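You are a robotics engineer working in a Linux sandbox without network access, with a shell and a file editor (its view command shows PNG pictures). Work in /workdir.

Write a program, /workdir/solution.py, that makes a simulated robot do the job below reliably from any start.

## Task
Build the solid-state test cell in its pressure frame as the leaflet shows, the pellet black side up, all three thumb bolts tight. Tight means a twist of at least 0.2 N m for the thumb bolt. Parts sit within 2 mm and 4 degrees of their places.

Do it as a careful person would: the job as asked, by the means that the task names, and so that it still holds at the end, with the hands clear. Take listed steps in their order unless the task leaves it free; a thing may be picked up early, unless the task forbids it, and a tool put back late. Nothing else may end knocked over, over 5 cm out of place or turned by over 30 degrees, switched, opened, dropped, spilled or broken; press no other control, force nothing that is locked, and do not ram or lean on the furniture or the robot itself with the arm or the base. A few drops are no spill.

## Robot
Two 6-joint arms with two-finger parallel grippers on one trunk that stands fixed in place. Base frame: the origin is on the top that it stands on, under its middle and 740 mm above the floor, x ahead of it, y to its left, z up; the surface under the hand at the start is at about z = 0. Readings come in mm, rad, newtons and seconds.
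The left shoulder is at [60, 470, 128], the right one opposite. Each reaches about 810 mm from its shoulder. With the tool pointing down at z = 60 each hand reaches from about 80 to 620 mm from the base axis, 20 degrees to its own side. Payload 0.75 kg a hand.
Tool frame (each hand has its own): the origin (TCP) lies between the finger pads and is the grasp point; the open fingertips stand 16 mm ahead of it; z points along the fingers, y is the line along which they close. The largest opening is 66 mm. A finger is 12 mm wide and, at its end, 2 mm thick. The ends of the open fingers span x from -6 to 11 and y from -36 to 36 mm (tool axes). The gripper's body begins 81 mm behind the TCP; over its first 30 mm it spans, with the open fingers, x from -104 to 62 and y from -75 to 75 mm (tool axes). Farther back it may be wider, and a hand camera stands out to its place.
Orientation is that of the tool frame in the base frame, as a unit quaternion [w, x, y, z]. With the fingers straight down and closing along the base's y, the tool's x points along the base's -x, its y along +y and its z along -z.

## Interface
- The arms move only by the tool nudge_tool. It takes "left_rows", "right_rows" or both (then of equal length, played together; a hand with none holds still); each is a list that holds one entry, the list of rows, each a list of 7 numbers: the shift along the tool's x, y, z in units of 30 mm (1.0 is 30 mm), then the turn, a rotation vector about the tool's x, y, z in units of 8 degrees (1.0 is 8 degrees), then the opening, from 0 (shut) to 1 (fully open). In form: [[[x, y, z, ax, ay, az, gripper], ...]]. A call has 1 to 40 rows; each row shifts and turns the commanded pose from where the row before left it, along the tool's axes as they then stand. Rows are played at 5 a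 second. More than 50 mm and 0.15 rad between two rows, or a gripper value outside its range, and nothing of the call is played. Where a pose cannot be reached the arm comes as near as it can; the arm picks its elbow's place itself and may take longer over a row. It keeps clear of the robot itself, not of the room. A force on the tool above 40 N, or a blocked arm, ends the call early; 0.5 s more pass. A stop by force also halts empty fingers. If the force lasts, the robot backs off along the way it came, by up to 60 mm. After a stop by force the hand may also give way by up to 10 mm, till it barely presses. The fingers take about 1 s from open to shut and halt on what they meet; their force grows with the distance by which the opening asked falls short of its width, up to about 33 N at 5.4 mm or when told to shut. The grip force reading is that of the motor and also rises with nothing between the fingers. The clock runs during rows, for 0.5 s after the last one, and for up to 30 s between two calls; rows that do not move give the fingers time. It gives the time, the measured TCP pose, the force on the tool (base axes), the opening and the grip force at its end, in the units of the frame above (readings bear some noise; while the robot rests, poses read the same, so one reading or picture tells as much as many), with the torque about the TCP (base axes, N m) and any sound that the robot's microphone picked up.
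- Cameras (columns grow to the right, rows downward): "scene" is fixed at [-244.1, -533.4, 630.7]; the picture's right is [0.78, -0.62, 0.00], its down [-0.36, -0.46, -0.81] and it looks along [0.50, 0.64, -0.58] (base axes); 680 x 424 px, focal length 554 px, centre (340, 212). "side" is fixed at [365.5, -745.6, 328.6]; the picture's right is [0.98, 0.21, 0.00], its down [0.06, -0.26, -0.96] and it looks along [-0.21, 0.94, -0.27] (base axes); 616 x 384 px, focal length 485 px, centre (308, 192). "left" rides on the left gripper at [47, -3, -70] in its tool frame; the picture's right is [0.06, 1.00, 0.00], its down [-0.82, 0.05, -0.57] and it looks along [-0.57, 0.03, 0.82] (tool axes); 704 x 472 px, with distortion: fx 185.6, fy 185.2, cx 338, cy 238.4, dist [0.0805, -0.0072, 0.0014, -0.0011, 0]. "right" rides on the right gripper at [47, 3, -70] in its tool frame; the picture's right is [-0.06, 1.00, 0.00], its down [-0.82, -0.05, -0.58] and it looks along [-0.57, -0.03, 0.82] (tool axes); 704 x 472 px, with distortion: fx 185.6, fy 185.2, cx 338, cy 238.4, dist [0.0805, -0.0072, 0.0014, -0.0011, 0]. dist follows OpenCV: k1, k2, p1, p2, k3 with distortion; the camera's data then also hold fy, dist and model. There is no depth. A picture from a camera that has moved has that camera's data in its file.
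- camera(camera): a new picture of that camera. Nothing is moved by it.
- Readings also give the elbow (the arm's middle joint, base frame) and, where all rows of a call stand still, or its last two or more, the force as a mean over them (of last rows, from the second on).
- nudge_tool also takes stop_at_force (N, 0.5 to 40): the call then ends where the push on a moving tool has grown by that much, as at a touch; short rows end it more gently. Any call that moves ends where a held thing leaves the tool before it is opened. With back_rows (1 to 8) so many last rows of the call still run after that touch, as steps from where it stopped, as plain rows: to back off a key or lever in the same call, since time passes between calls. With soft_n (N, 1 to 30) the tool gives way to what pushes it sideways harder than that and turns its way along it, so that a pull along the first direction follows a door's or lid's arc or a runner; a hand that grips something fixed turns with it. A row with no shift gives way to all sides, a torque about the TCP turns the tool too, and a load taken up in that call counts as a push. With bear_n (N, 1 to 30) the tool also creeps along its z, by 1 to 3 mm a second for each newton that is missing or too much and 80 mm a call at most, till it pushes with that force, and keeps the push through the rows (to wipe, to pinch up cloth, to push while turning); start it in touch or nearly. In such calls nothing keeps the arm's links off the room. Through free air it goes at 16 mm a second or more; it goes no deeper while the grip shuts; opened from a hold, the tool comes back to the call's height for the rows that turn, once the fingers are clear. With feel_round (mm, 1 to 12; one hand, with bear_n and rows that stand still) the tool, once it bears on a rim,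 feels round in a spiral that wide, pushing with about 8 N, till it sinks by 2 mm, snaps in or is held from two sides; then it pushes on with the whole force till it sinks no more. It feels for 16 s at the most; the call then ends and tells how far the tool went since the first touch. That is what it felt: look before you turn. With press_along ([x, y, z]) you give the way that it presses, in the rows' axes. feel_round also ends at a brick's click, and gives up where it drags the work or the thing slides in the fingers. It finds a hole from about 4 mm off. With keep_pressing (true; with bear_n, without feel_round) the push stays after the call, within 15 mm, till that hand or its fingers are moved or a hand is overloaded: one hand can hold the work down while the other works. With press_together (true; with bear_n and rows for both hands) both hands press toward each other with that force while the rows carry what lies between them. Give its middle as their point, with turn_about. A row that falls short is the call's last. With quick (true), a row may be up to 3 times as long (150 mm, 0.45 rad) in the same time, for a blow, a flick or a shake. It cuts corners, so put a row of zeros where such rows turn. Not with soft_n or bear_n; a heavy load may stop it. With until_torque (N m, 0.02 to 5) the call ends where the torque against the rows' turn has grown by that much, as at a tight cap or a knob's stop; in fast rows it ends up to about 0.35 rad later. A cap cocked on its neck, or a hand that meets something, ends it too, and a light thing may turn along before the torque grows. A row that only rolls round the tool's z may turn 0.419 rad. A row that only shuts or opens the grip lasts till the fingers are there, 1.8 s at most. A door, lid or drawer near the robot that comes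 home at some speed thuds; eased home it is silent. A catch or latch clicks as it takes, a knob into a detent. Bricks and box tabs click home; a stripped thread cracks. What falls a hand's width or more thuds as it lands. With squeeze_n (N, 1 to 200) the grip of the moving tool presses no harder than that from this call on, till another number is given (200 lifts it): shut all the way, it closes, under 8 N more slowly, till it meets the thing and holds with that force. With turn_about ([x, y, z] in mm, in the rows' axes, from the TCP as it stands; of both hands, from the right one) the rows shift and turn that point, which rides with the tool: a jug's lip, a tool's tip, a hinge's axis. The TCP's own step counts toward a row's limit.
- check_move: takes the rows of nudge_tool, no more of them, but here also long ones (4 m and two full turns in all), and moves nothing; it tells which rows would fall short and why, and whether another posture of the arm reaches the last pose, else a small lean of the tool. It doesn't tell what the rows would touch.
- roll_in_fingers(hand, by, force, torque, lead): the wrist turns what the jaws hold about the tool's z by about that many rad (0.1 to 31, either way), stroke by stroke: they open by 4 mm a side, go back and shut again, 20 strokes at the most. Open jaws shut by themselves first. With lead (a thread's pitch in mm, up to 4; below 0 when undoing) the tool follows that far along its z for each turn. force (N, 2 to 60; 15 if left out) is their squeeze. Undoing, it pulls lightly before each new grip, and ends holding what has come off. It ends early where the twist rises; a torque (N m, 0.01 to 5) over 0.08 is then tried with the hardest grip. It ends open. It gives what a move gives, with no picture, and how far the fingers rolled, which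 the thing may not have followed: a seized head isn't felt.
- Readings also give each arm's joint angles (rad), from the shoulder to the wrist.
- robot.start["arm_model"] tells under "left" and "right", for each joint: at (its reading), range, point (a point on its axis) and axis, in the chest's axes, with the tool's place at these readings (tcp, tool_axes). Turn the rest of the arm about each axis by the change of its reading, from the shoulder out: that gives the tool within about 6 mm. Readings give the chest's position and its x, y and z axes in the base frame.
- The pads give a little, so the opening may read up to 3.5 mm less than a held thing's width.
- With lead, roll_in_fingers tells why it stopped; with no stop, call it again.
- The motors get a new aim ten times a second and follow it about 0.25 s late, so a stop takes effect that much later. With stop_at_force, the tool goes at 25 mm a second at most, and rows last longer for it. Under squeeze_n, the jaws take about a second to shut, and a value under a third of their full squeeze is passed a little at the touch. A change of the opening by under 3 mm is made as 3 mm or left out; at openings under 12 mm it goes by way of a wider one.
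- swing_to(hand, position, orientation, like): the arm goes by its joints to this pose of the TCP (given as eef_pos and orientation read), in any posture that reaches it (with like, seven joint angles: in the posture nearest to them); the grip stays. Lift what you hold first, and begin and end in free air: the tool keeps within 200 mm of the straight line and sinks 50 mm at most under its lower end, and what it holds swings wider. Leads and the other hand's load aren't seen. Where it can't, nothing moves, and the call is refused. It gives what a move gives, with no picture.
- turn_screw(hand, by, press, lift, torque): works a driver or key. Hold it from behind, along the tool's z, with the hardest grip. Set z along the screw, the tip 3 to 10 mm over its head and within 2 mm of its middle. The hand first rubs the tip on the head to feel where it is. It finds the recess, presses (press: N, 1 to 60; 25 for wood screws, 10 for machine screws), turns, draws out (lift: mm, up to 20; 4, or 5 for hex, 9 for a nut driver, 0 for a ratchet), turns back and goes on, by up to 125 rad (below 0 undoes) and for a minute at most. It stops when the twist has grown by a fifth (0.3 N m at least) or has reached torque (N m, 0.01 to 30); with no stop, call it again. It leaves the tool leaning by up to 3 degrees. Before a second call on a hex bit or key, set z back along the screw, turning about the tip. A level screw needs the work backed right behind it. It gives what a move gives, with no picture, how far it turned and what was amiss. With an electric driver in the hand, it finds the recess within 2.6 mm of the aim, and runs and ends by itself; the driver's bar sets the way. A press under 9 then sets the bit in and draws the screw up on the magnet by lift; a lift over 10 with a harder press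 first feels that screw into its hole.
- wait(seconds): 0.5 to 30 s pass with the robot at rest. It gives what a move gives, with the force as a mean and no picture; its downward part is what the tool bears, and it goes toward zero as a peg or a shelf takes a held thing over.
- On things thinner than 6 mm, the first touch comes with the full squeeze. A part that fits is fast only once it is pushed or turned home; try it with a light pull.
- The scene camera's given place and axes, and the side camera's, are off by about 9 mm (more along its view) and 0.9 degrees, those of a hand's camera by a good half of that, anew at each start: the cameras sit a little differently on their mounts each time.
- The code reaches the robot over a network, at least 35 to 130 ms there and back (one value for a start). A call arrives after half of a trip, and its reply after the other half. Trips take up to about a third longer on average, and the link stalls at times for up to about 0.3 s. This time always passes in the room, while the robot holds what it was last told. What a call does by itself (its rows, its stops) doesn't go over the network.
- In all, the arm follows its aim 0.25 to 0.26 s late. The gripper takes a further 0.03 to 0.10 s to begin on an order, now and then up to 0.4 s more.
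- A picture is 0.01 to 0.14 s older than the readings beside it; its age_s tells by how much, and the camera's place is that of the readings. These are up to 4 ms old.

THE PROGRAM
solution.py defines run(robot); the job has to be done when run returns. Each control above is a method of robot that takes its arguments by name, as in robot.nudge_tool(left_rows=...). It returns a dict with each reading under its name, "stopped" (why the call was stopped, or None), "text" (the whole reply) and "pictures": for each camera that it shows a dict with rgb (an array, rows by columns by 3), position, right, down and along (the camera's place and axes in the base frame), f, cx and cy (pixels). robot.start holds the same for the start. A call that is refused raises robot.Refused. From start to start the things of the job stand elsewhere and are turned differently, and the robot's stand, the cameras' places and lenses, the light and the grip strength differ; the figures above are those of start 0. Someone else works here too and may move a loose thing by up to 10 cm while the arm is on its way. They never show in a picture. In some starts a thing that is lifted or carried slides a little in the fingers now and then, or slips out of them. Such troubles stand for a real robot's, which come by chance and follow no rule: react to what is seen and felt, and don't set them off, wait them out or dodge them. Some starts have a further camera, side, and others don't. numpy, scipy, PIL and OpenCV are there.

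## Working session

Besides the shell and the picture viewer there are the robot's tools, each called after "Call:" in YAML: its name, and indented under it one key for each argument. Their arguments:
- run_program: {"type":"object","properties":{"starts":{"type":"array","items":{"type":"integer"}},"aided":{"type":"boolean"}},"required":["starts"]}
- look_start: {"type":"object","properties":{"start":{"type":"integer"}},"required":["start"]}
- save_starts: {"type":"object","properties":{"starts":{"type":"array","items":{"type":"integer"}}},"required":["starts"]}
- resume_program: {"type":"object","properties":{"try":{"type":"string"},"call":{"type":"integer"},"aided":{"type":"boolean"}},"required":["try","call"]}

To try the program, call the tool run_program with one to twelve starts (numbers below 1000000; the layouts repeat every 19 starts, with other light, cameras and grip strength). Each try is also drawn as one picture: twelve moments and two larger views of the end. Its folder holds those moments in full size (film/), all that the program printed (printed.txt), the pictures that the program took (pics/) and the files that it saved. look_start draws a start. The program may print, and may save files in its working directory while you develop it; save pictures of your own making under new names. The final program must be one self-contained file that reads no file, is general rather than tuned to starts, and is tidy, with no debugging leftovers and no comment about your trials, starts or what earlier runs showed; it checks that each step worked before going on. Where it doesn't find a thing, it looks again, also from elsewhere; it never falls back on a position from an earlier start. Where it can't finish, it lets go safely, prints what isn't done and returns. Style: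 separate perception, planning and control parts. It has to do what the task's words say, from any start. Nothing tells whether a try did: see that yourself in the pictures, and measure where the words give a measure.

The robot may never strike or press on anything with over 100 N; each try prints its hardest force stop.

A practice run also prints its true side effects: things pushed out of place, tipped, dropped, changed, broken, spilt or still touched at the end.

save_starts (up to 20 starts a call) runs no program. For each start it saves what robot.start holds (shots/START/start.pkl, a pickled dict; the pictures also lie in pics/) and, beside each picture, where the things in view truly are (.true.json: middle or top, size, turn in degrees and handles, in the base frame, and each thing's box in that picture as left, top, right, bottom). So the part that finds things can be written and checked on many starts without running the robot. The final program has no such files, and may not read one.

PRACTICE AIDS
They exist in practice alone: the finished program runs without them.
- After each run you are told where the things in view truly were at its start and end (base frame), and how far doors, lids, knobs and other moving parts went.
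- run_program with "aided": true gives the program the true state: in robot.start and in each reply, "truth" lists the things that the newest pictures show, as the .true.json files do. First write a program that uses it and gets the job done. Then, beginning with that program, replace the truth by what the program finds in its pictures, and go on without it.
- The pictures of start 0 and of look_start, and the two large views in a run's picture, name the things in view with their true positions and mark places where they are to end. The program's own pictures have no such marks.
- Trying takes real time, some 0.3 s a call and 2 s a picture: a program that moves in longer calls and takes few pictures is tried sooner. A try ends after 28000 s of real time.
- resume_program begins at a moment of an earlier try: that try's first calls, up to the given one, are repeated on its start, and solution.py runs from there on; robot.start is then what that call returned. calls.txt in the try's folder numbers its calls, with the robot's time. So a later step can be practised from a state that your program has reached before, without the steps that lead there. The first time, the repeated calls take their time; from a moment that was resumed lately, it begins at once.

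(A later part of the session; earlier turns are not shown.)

View /workdir/tmp/scenes0.png

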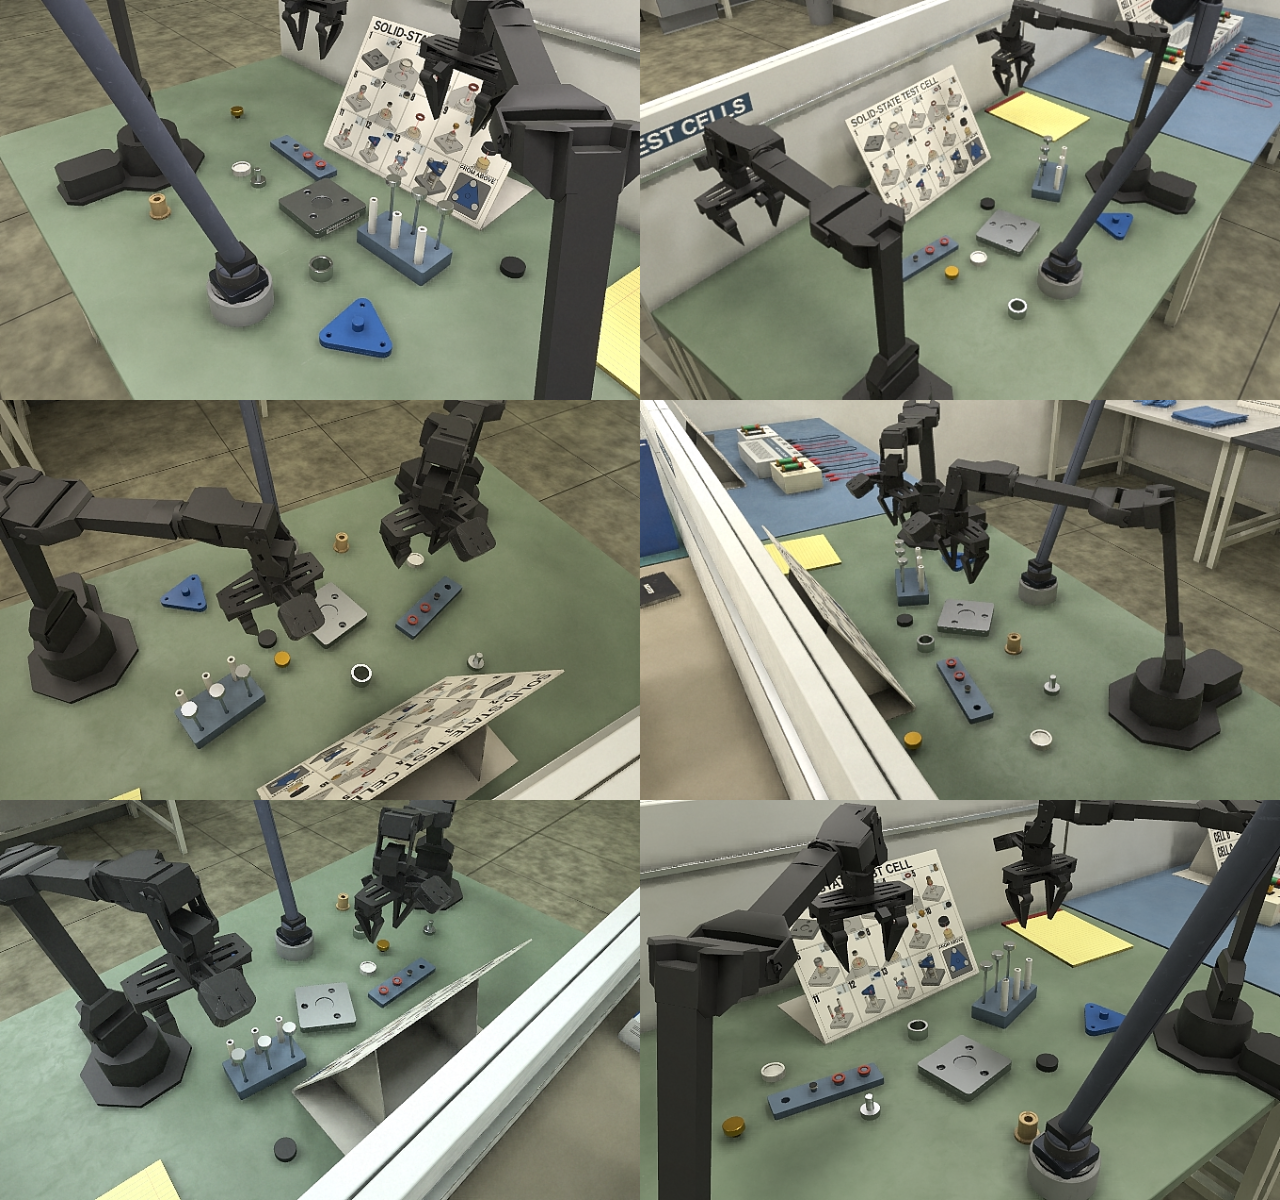

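View /workdir/tmp/scenes6.png

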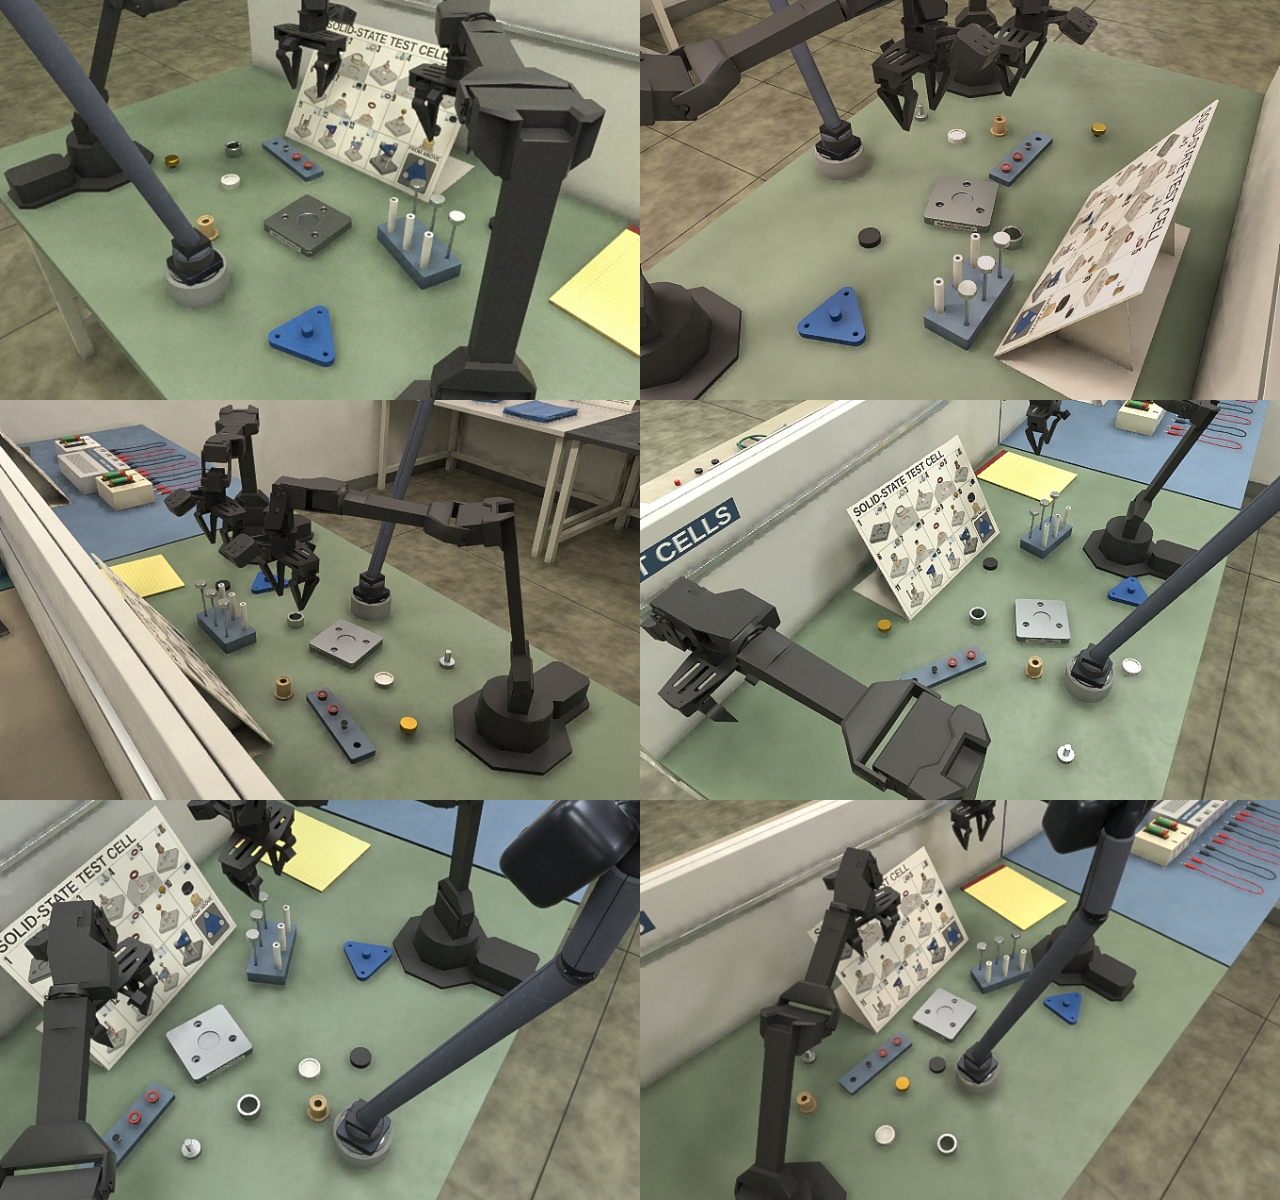

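View /workdir/tmp/scenes12.png

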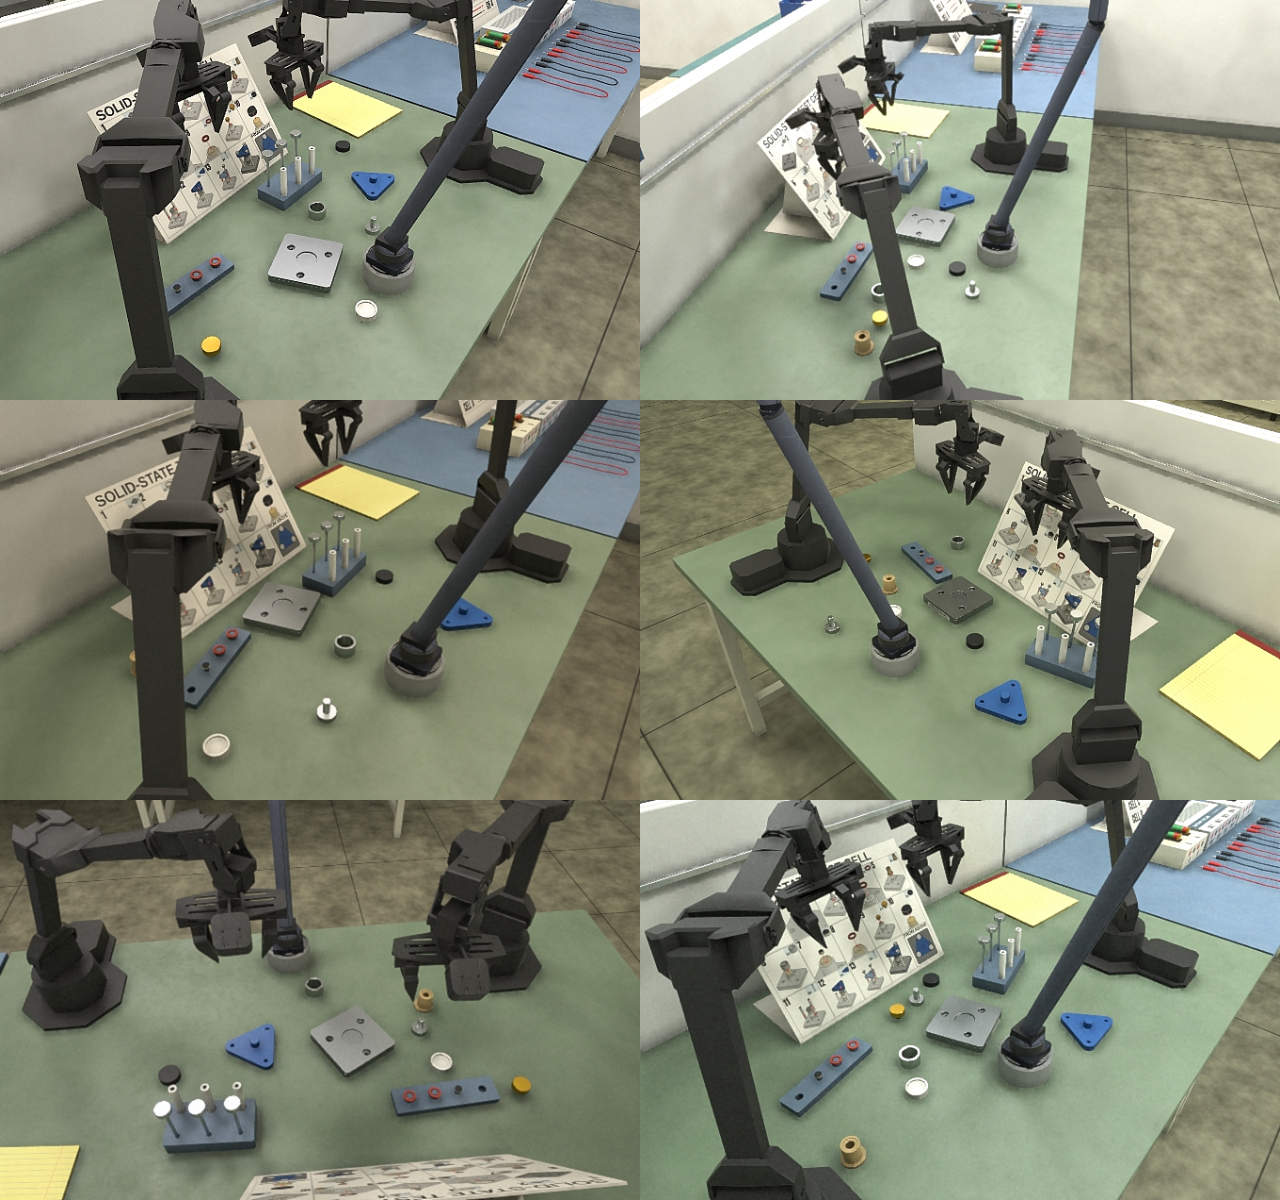

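```bash
cd /workdir; python3 -c "
import cv2,numpy as np
im=cv2.imread('shots/9/pics/000_scene.png'); print(im.shape)
import pickle
for s in range(19):
    d=pickle.load(open(f'shots/{s}/start.pkl','rb'))
    print(s,d['left_eef_pos'],d['right_eef_pos'],[(k,p['rgb'].shape[:2],round(p['f'])) for k,p in d['pictures'].items()], d['pictures']['scene']['position'], d['chest position'], d['arm_model']['left']['point'][1])
    p=d['pictures']['left'];print('     ',p['cx'],p['cy'],p['fy'],p['dist'],p['model'])
"
```

```text
(424, 680, 3)
0 [355.6, 273.0, 252.8] [336.0, -107.1, 258.0] [('scene', (424, 680), 554), ('right', (472, 704), 186), ('left', (472, 704), 186), ('side', (384, 616), 485)] [-244.1 -533.4  630.7] [0.0, 0.1, 128.0] [60.0, 470.0, 0.0]
      338.0 238.4 185.2 [ 0.0805 -0.0072  0.0014 -0.0011  0.    ] radial
1 [395.7, 471.1, 266.5] [356.5, -306.4, 273.6] [('scene', (424, 680), 582), ('right', (472, 704), 186), ('left', (472, 704), 186), ('side', (384, 616), 528)] [-380.   861.1  932.9] [0.1, -0.2, 128.2] [60.0, 470.0, 0.0]
      338.0 238.4 185.2 [ 0.0805 -0.0072  0.0014 -0.0011  0.    ] radial
2 [333.3, 116.7, 263.9] [325.3, -137.0, 230.8] [('scene', (424, 680), 471), ('right', (472, 704), 186), ('left', (472, 704), 186), ('side', (384, 616), 464)] [ 713.3 -268.3  800.1] [-0.0, 0.2, 128.0] [60.0, 470.0, 0.0]
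      338.0 238.4 185.2 [ 0.0805 -0.0072  0.0014 -0.0011  0.    ] radial
3 [325.4, 137.7, 230.4] [327.9, -128.7, 230.3] [('scene', (424, 680), 582), ('right', (472, 704), 186), ('left', (472, 704), 186), ('side', (384, 616), 528)] [839.8 971.3 774.3] [0.0, 0.1, 127.8] [60.0, 470.0, 0.0]
      338.0 238.4 185.2 [ 0.0805 -0.0072  0.0014 -0.0011  0.    ] radial
4 [288.0, 10.0, 228.6] [303.5, -392.1, 301.4] [('scene', (424, 680), 453), ('right', (472, 704), 186), ('left', (472, 704), 186), ('side', (384, 616), 528)] [ 688.8 -520.5  743.6] [0.0, -0.1, 128.1] [60.0, 470.0, 0.0]
      338.0 238.4 185.2 [ 0.0805 -0.0072  0.0014 -0.0011  0.    ] radial
5 [334.1, 114.0, 251.5] [334.4, -249.6, 231.2] [('scene', (424, 680), 582), ('right', (472, 704), 186), ('left', (472, 704), 186), ('side', (384, 616), 528)] [-348.8  450.2  636.4] [0.2, -0.0, 128.2] [60.0, 470.0, 0.0]
      338.0 238.4 185.2 [ 0.0805 -0.0072  0.0014 -0.0011  0.    ] radial
6 [342.5, 82.8, 229.0] [353.3, -221.8, 231.6] [('scene', (424, 680), 536), ('right', (472, 704), 186), ('left', (472, 704), 186), ('side', (384, 616), 501)] [-277.2 -571.7  617.9] [-0.2, -0.1, 128.2] [60.0, 470.0, 0.0]
      338.0 238.4 185.2 [ 0.0805 -0.0072  0.0014 -0.0011  0.    ] radial
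7 [325.6, 137.5, 230.0] [272.7, -91.4, 273.8] [('scene', (424, 680), 528), ('right', (472, 704), 186), ('left', (472, 704), 186), ('side', (384, 616), 528)] [ 626.8 -598.1  682.8] [-0.1, 0.2, 127.9] [60.0, 470.0, 0.0]
      338.0 238.4 185.2 [ 0.0805 -0.0072  0.0014 -0.0011  0.    ] radial
8 [325.2, 137.9, 230.5] [324.7, -136.4, 230.3] [('scene', (424, 680), 582), ('right', (472, 704), 186), ('left', (472, 704), 186), ('side', (384, 616), 497)] [783.5 877.1 758.3] [-0.1, -0.0, 128.0] [60.0, 470.0, 0.0]
      338.0 238.4 185.2 [ 0.0805 -0.0072  0.0014 -0.0011  0.    ] radial
9 [396.2, 471.5, 276.5] [323.1, -419.7, 283.5] [('scene', (424, 680), 494), ('right', (472, 704), 186), ('left', (472, 704), 186), ('side', (384, 616), 528)] [-57.3 640.3 857.5] [0.2, 0.1, 127.8] [60.0, 470.0, 0.0]
      338.0 238.4 185.2 [ 0.0805 -0.0072  0.0014 -0.0011  0.    ] radial
10 [333.7, 116.5, 253.9] [299.1, -188.8, 298.1] [('scene', (424, 680), 582), ('right', (472, 704), 186), ('left', (472, 704), 186), ('side', (384, 616), 528)] [-137.1  356.1  914.6] [0.1, 0.0, 128.0] [60.0, 470.0, 0.0]
      338.0 238.4 185.2 [ 0.0805 -0.0072  0.0014 -0.0011  0.    ] radial
11 [286.9, 28.0, 260.9] [400.5, -427.1, 266.2] [('scene', (424, 680), 452), ('right', (472, 704), 186), ('left', (472, 704), 186), ('side', (384, 616), 528)] [-305.2  388.4  876.1] [-0.1, 0.0, 128.0] [60.0, 470.0, 0.0]
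      338.0 238.4 185.2 [ 0.0805 -0.0072  0.0014 -0.0011  0.    ] radial
12 [321.1, 148.2, 277.6] [328.6, -127.3, 229.5] [('scene', (424, 680), 530), ('right', (472, 704), 186), ('left', (472, 704), 186), ('side', (384, 616), 528)] [-297.2  615.1  735.8] [-0.1, -0.1, 128.1] [60.0, 470.0, 0.0]
      338.0 238.4 185.2 [ 0.0805 -0.0072  0.0014 -0.0011  0.    ] radial
13 [348.3, 54.5, 228.5] [370.1, -273.5, 231.3] [('scene', (424, 680), 582), ('right', (472, 704), 186), ('left', (472, 704), 186), ('side', (384, 616), 528)] [-146.8 1022.9  868.2] [0.0, 0.2, 128.0] [60.0, 470.0, 0.0]
      338.0 238.4 185.2 [ 0.0805 -0.0072  0.0014 -0.0011  0.    ] radial
14 [342.9, 81.5, 229.1] [302.1, -183.7, 276.3] [('scene', (424, 680), 520), ('right', (472, 704), 186), ('left', (472, 704), 186), ('side', (384, 616), 446)] [-224.6  580.6  663.1] [-0.1, -0.1, 128.2] [60.0, 470.0, 0.0]
      338.0 238.4 185.2 [ 0.0805 -0.0072  0.0014 -0.0011  0.    ] radial
15 [322.5, 145.2, 229.9] [329.5, -124.2, 229.9] [('scene', (424, 680), 582), ('right', (472, 704), 186), ('left', (472, 704), 186), ('side', (384, 616), 492)] [-477.2 -708.8  820.8] [0.1, 0.1, 128.0] [60.0, 470.0, 0.0]
      338.0 238.4 185.2 [ 0.0805 -0.0072  0.0014 -0.0011  0.    ] radial
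16 [355.4, 220.4, 230.9] [277.0, -77.5, 273.6] [('scene', (424, 680), 512), ('right', (472, 704), 186), ('left', (472, 704), 186), ('side', (384, 616), 517)] [837.4 -20.6 782.5] [-0.1, 0.1, 128.1] [60.0, 470.0, 0.0]
      338.0 238.4 185.2 [ 0.0805 -0.0072  0.0014 -0.0011  0.    ] radial
17 [328.0, 132.1, 230.6] [330.2, -121.7, 230.0] [('scene', (424, 680), 481), ('right', (472, 704), 186), ('left', (472, 704), 186), ('side', (384, 616), 466)] [-310.5  502.6  649.5] [0.0, 0.2, 127.9] [60.0, 470.0, 0.0]
      338.0 238.4 185.2 [ 0.0805 -0.0072  0.0014 -0.0011  0.    ] radial
18 [342.0, 86.0, 229.1] [307.2, -173.8, 231.1] [('scene', (424, 680), 554), ('right', (472, 704), 186), ('left', (472, 704), 186), ('side', (384, 616), 528)] [ 793.7 -423.6  617.4] [-0.0, -0.1, 128.0] [60.0, 470.0, 0.0]
      338.0 238.4 185.2 [ 0.0805 -0.0072  0.0014 -0.0011  0.    ] radial
```

Call:
look_start:
  start: 16

```text
time_s: 0.0
left_eef_pos: [355.4, 220.4, 230.9]
left_orientation: [-0.008, 0.002, 1.0, 0.007]
left_force: [-0.1, -0.4, 0.3]
left_moment: [-0.01, -0.02, -0.03]
left_opening: 66.0
left_finger_force: 0.1
left_joint angles: [0.702, 0.108, 0.0, 1.428, 0.0, 1.628, 0.698]
left_elbow: [129.9, 410.9, 419.8]
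right_eef_pos: [277.0, -77.5, 273.6]
right_orientation: [-0.004, -0.004, 1.0, -0.009]
right_force: [0.4, 1.0, 0.5]
right_moment: [0.0, -0.01, -0.03]
right_opening: 66.0
right_finger_force: 0.0
right_joint angles: [1.066, 0.379, 0.0, 0.894, 0.0, 1.89, 1.058]
right_elbow: [140.0, -324.9, 384.8]
chest position: [-0.1, 0.1, 128.1]
chest axes: [[1.0, 0.0, 0.0], [0.0, 1.0, 0.0], [0.0, 0.0, 1.0]]
pictures: runs/002_start16/pics/000_scene.png, runs/002_start16/pics/000_right.png, runs/002_start16/pics/000_left.png, runs/002_start16/pics/000_side.png
```

View /workdir/runs/002_start16/pics/000_scene.png

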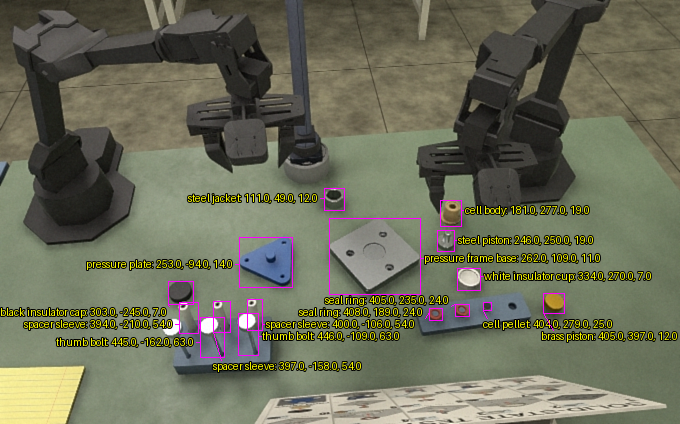

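```bash
cd /workdir; mkdir -p dev; cat > dev/geo.py <<'EOF'
import numpy as np, cv2, json, pickle
from scipy.spatial.transform import Rotation as Rot
def camR(p): return np.array([p['right'],p['down'],p['along']],float)
def K(p): return np.array([[p['f'],0,p['cx']],[0,p.get('fy',p['f']),p['cy']],[0,0,1.]])
def dist(p): return np.array(p.get('dist',[0,0,0,0,0]),float)
def proj(p,X):
    X=np.atleast_2d(np.array(X,float))
    Xc=(X-np.array(p['position']))@camR(p).T
    return cv2.projectPoints(Xc,np.zeros(3),np.zeros(3),K(p),dist(p))[0][:,0]
def ray(p,uv):
    n=cv2.undistortPointsIter(np.array(uv,float).reshape(-1,1,2),K(p),dist(p),None,None,(3,50,1e-9))[:,0]
    d=np.c_[n,np.ones(len(n))]@camR(p)
    return d/np.linalg.norm(d,axis=1,keepdims=True)
def hit(p,uv,z):
    d=ray(p,uv); o=np.array(p['position'])
    return o+d*((z-o[2])/d[:,2:3])
def tri(ps,uvs):
    A=np.zeros((3,3));b=np.zeros(3)
    for p,uv in zip(ps,uvs):
        d=ray(p,uv)[0];M=np.eye(3)-np.outer(d,d);A+=M;b+=M@np.array(p['position'])
    return np.linalg.solve(A,b)
EOF
python3 -c "
import sys; sys.path.insert(0,'dev')
from geo import *
s=pickle.load(open('shots/0/start.pkl','rb'));P=s['pictures']
print(hit(P['left'],[[345,180],[65,165]],0), hit(P['right'],[[328,208],[596,176]],0))
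print(hit(P['scene'],[[342,165],[510,245]],0))
print(tri([P['left'],P['scene']],[[347,418],[397,17]]))
print(tri([P['side'],P['scene']],[[513,84],[397,17]]))
print(tri([P['side'],P['right']],[[589,103],[340,440]]))
"
```

```text
[[ 407.12179171  292.4851154     0.        ]
 [ 417.23949801 -125.08349296    0.        ]] [[ 443.81752846 -136.21886719    0.        ]
 [ 411.99631572  290.37099275    0.        ]]
[[ 413.96167902  291.29980278    0.        ]
 [ 476.99205109 -115.35101315    0.        ]]
[561.1274486  297.42354448 278.19243735]
[553.59342232 293.47210405 286.30303191]
[ 562.79618627 -115.96150857  278.34792483]
```

```bash
cd /workdir; cat > solution.py <<'EOF'
import numpy as np, pickle
from scipy.spatial.transform import Rotation as Rot
def quat(R):
    q=Rot.from_matrix(R).as_quat(); return [float(q[3]),float(q[0]),float(q[1]),float(q[2])]
def Rq(q): return Rot.from_quat([q[1],q[2],q[3],q[0]]).as_matrix()
DOWN=np.diag([-1.,1,-1])
def run(robot):
    log=[]
    n=np.array([-0.89,0,0.45])
    def view(hand,y,v,tilt,d):
        tgt=np.array([420+140*v,y,280*v])
        R=Rot.from_euler('y',-tilt,degrees=True).as_matrix()@DOWN
        cam=tgt+d*n
        tcp=cam-R@np.array([47,0,-70])
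        try:
            r=robot.swing_to(hand=hand,position=[float(a) for a in tcp],orientation=quat(R))
            print(tcp.round(),r['text'])
        except robot.Refused as e:
            print('refused',tcp,e); return
        r=robot.camera(camera=hand); print(r['text']); log.append(r)
    robot.swing_to(hand='right',position=[250,-350,280],orientation=quat(DOWN))
    for v,t,d in((0.78,45,125),(0.52,45,125),(0.27,30,135)):
        for y in ((250,170,90) if v!=0.52 else (90,170,250)):
            view('left',y,v,t,d)
    robot.swing_to(hand='left',position=[300,380,280],orientation=quat(DOWN))
    for v,t,d in((0.78,45,125),(0.52,35,125),(0.38,15,150)):
        for y in ((10,-70) if v!=0.52 else (-70,10)):
            view('right',y,v,t,d)
    pickle.dump(log,open('log.pkl','wb'))
EOF
```

```text
(no output)
```

Call:
run_program:
  starts: [0]
  aided: true

```text
start 0: the program ran to its end; ended at 22 s after 31 calls; force stops 0; side effects: none; picture: runs/003_start0/film.png
truly, at the start (base frame, mm): pressure frame base middle [244.0, 105.0, 11.0], turned 1.0 degrees; white insulator cup middle [195.0, 322.0, 7.0], turned -180.0 degrees; steel piston middle [198.0, 261.0, 19.0], turned 146.0 degrees; seal ring middle [324.0, 256.0, 24.0], turned -91.0 degrees; cell body middle [-5.0, 295.0, 19.0], turned 170.0 degrees; steel jacket middle [136.0, -28.0, 12.0], turned 67.0 degrees; cell pellet middle [325.0, 300.0, 25.0], turned -91.0 degrees; seal ring middle [323.0, 210.0, 24.0], turned -91.0 degrees; brass piston middle [318.0, 545.0, 12.0], turned -144.0 degrees; black insulator cap middle [391.0, -222.0, 7.0], turned -67.0 degrees; pressure plate middle [111.0, -152.0, 14.0], turned -51.0 degrees; spacer sleeve middle [252.0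, -25.0, 54.0], turned -87.0 degrees; spacer sleeve middle [255.0, -77.0, 54.0], turned -87.0 degrees; spacer sleeve middle [258.0, -129.0, 54.0], turned -87.0 degrees; thumb bolt middle [299.0, -23.0, 63.0], turned -87.0 degrees; thumb bolt middle [304.0, -76.0, 63.0], turned -87.0 degrees
truly, at the end (base frame, mm): pressure frame base middle [244.0, 105.0, 11.0], turned 1.0 degrees; white insulator cup middle [195.0, 322.0, 7.0], turned -180.0 degrees; steel piston middle [198.0, 261.0, 19.0], turned 146.0 degrees; seal ring middle [324.0, 256.0, 24.0], turned -91.0 degrees; cell body middle [-5.0, 295.0, 19.0], turned 170.0 degrees; steel jacket middle [136.0, -28.0, 12.0], turned 67.0 degrees; cell pellet middle [325.0, 300.0, 25.0], turned -91.0 degrees; seal ring middle [323.0, 210.0, 24.0], turned -91.0 degrees; brass piston middle [318.0, 545.0, 12.0], turned -144.0 degrees; black insulator cap middle [391.0, -222.0, 7.0], turned -67.0 degrees; pressure plate middle [111.0, -152.0, 14.0], turned -51.0 degrees; spacer sleeve middle [252.0, -25.0, 54.0], turned -87.0 degrees; spacer sleeve middle [255.0, -77.0, 54.0], turned -87.0 degrees; spacer sleeve middle [258.0, -129.0, 54.0], turned -87.0 degrees; thumb bolt middle [299.0, -23.0, 63.0], turned -87.0 degrees; thumb bolt middle [304.0, -76.0, 63.0], turned -87.0 degrees
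, -0.003, 0.956, -0.019]
right_force: [3.3, 2.9, -0.2]
right_moment: [-0.04, -0.01, 0.02]
right_opening: 66.1
right_finger_force: 0.0
right_joint angles: [0.948, 0.524, 0.0, 1.182, -0.543, 1.152, 1.096]
right_elbow: [178.1, -306.1, 358.1]
chest position: [0.0, 0.1, 128.0]
chest axes: [[1.0, 0.0, 0.0], [0.0, 1.0, 0.0], [0.0, 0.0, 1.0]]
taken
[460.  10. 171.] time_s: 18.9
left_eef_pos: [301.4, 378.1, 275.5]
left_orientation: [-0.007, 0.0, 1.0, 0.004]
left_force: [1.5, -1.6, 1.6]
left_moment: [-0.01, -0.02, 0.03]
left_opening: 66.1
left_finger_force: 0.0
left_joint angles: [0.367, -0.311, 0.0, 1.737, -0.003, 1.733, 0.363]
left_elbow: [27.0, 483.0, 431.9]
right_eef_pos: [460.6, 6.6, 157.8]
right_orientation: [0.293, -0.001, 0.956, -0.01]
right_force: [-2.6, -5.2, -2.3]
right_moment: [0.01, -0.04, -0.04]
right_opening: 66.1
right_finger_force: 0.1
right_joint angles: [1.03, 0.84, 0.0, 0.599, -0.518, 1.408, 1.035]
right_elbow: [195.9, -244.0, 283.7]
chest position: [0.0, 0.1, 128.0]
chest axes: [[1.0, 0.0, 0.0], [0.0, 1.0, 0.0], [0.0, 0.0, 1.0]]
taken
[403.  10. 118.] time_s: 20.1
left_eef_pos: [301.3, 378.2, 275.4]
left_orientation: [-0.008, 0.0, 1.0, 0.004]
left_force: [2.5, -0.9, 0.7]
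left_moment: [0.02, -0.02, 0.04]
left_opening: 66.1
left_finger_force: 0.1
left_joint angles: [0.367, -0.311, 0.0, 1.738, -0.003, 1.733, 0.363]
left_elbow: [27.0, 483.0, 431.9]
right_eef_pos: [400.5, 10.3, 108.7]
right_orientation: [0.126, -0.001, 0.992, -0.009]
right_force: [-0.7, -0.9, 0.9]
right_moment: [0.0, -0.04, 0.01]
right_opening: 66.1
right_finger_force: 0.1
right_joint angles: [1.03, 0.853, 0.0, 0.646, -0.225, 1.527, 1.023]
right_elbow: [197.1, -243.2, 280.0]
chest position: [0.0, 0.1, 128.0]
chest axes: [[1.0, 0.0, 0.0], [0.0, 1.0, 0.0], [0.0, 0.0, 1.0]]
taken
[403. -70. 118.] time_s: 21.6
left_eef_pos: [301.2, 378.3, 275.3]
left_orientation: [-0.008, 0.0, 1.0, 0.004]
left_force: [2.0, -1.6, 1.3]
left_moment: [-0.02, -0.02, 0.05]
left_opening: 66.1
left_finger_force: 0.1
left_joint angles: [0.367, -0.312, 0.0, 1.738, -0.003, 1.733, 0.363]
left_elbow: [27.0, 483.0, 431.9]
right_eef_pos: [400.5, -68.7, 100.0]
right_orientation: [0.119, -0.002, 0.993, -0.015]
right_force: [2.6, 3.5, -0.5]
right_moment: [0.02, 0.03, -0.03]
right_opening: 66.1
right_finger_force: 0.1
right_joint angles: [0.946, 0.55, 0.0, 1.218, -0.222, 1.264, 0.997]
right_elbow: [181.0, -302.0, 352.9]
chest position: [0.0, 0.1, 128.0]
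chest axes: [[1.0, 0.0, 0.0], [0.0, 1.0, 0.0], [0.0, 0.0, 1.0]]
taken
```

```bash
cd /workdir; ls runs/003_start0 runs/003_start0/*; cat runs/003_start0/calls.txt | head -8; cat runs/003_start0/pics/002*.json | head -c 1500; python3 -c "
import cv2,numpy as np,glob
fs=sorted(f for f in glob.glob('runs/003_start0/pics/*.png') if '000_' not in f)
ims=[cv2.imread(f)[::-1,::-1] for f in fs]
print(fs)
cv2.imwrite('tmp/a.png',np.vstack([np.hstack(ims[i:i+2]) for i in (0,2,4)]))
"
```

```text
runs/003_start0/calls.txt
runs/003_start0/film.png
runs/003_start0/log.pkl
runs/003_start0/printed.txt
runs/003_start0/solution.py

runs/003_start0:
calls.txt
film
film.png
log.pkl
pics
printed.txt
solution.py

runs/003_start0/film:
00_0s.png
01_0s.png
02_6s.png
03_6s.png
04_6s.png
05_11s.png
06_11s.png
07_17s.png
08_17s.png
09_17s.png
10_22s.png
11_22s.png

runs/003_start0/pics:
000_left.json
000_left.png
000_right.json
000_right.png
000_scene.json
000_scene.png
000_side.json
000_side.png
003_left.json
003_left.png
005_left.json
005_left.png
008_left.json
008_left.png
010_left.json
010_left.png
012_left.json
012_left.png
014_left.json
014_left.png
016_left.json
016_left.png
019_left.json
019_left.png
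021_left.json
021_left.png
025_right.json
025_right.png
028_right.json
028_right.png
030_right.json
030_right.png
032_right.json
032_right.png
034_right.json
034_right.png
1 1.8 s swing_to
2 3.4 s swing_to
3 3.5 s camera
4 4.5 s swing_to
5 4.6 s camera
6 5.8 s swing_to
7 5.8 s camera
8 7.0 s swing_to
['runs/003_start0/pics/003_left.png', 'runs/003_start0/pics/005_left.png', 'runs/003_start0/pics/008_left.png', 'runs/003_start0/pics/010_left.png', 'runs/003_start0/pics/012_left.png', 'runs/003_start0/pics/014_left.png', 'runs/003_start0/pics/016_left.png', 'runs/003_start0/pics/019_left.png', 'runs/003_start0/pics/021_left.png', 'runs/003_start0/pics/025_right.png', 'runs/003_start0/pics/028_right.png', 'runs/003_start0/pics/030_right.png', 'runs/003_start0/pics/032_right.png', 'runs/003_start0/pics/034_right.png']cat: 'runs/003_start0/pics/002*.json': No such file or directory
```

View /workdir/tmp/a.png

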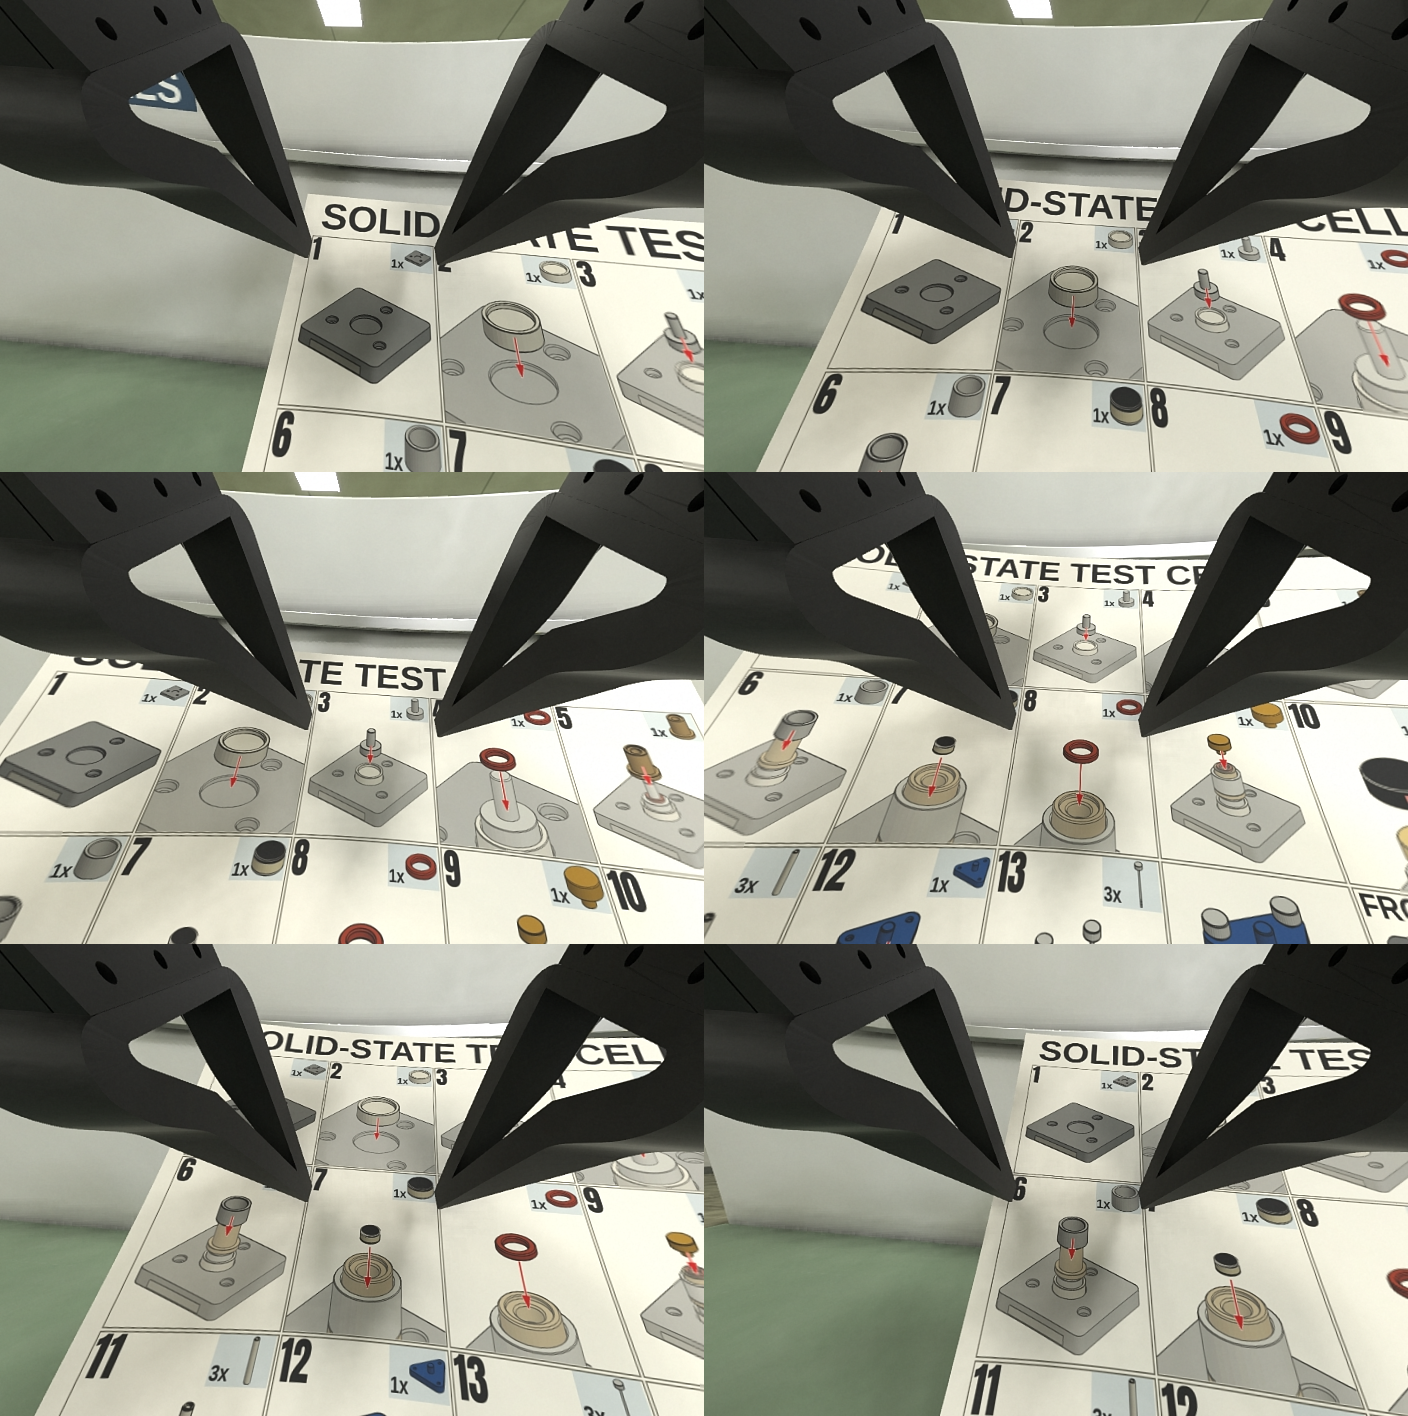

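```bash
cd /workdir; python3 -c "
import cv2,numpy as np,glob
fs=sorted(f for f in glob.glob('runs/003_start0/pics/*.png') if '000_' not in f)
ims=[cv2.imread(f)[::-1,::-1][190:,100:620] for f in fs]
ims=[cv2.resize(i,None,fx=1.5,fy=1.5,interpolation=cv2.INTER_CUBIC) for i in ims]
ims=ims[6:]
cv2.imwrite('tmp/a.png',np.vstack([np.hstack(ims[i:i+2]) for i in (0,2,4,6)]))
"; head -60 runs/003_start0/printed.txt | grep -v -E "chest|elbow|moment|opening|finger"
```

```text
[501. 250. 258.] time_s: 3.4
left_eef_pos: [501.3, 252.7, 254.4]
left_orientation: [0.375, -0.004, 0.927, 0.005]
left_force: [-0.5, -0.1, 1.1]
left_joint angles: [0.628, 0.052, 0.0, 1.607, -0.56, 0.908, 0.855]
right_eef_pos: [250.9, -348.7, 276.7]
right_orientation: [-0.006, -0.002, 1.0, -0.004]
right_force: [1.1, 0.5, 1.8]
right_joint angles: [0.567, -0.415, 0.0, 1.819, 0.0, 1.754, 0.562]
taken
[501. 170. 258.] time_s: 4.5
left_eef_pos: [498.8, 171.7, 245.4]
left_orientation: [0.369, 0.005, 0.929, 0.009]
left_force: [-2.3, 2.6, -1.1]
left_joint angles: [0.784, 0.23, 0.0, 1.395, -0.613, 1.03, 0.962]
right_eef_pos: [250.8, -348.8, 276.6]
right_orientation: [-0.006, -0.002, 1.0, -0.004]
right_force: [1.4, 1.2, 0.4]
right_joint angles: [0.567, -0.415, 0.0, 1.82, 0.0, 1.754, 0.562]
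taken
[501.  90. 258.] time_s: 5.8
left_eef_pos: [499.6, 91.7, 245.2]
left_orientation: [0.371, 0.005, 0.928, 0.008]
left_force: [-2.1, 4.2, -1.5]
left_joint angles: [0.901, 0.459, 0.0, 1.047, -0.63, 1.19, 0.993]
right_eef_pos: [250.7, -348.9, 276.5]
right_orientation: [-0.006, -0.002, 1.0, -0.004]
right_force: [1.4, 0.6, 1.2]
right_joint angles: [0.565, -0.415, 0.0, 1.82, 0.0, 1.754, 0.562]
taken
```

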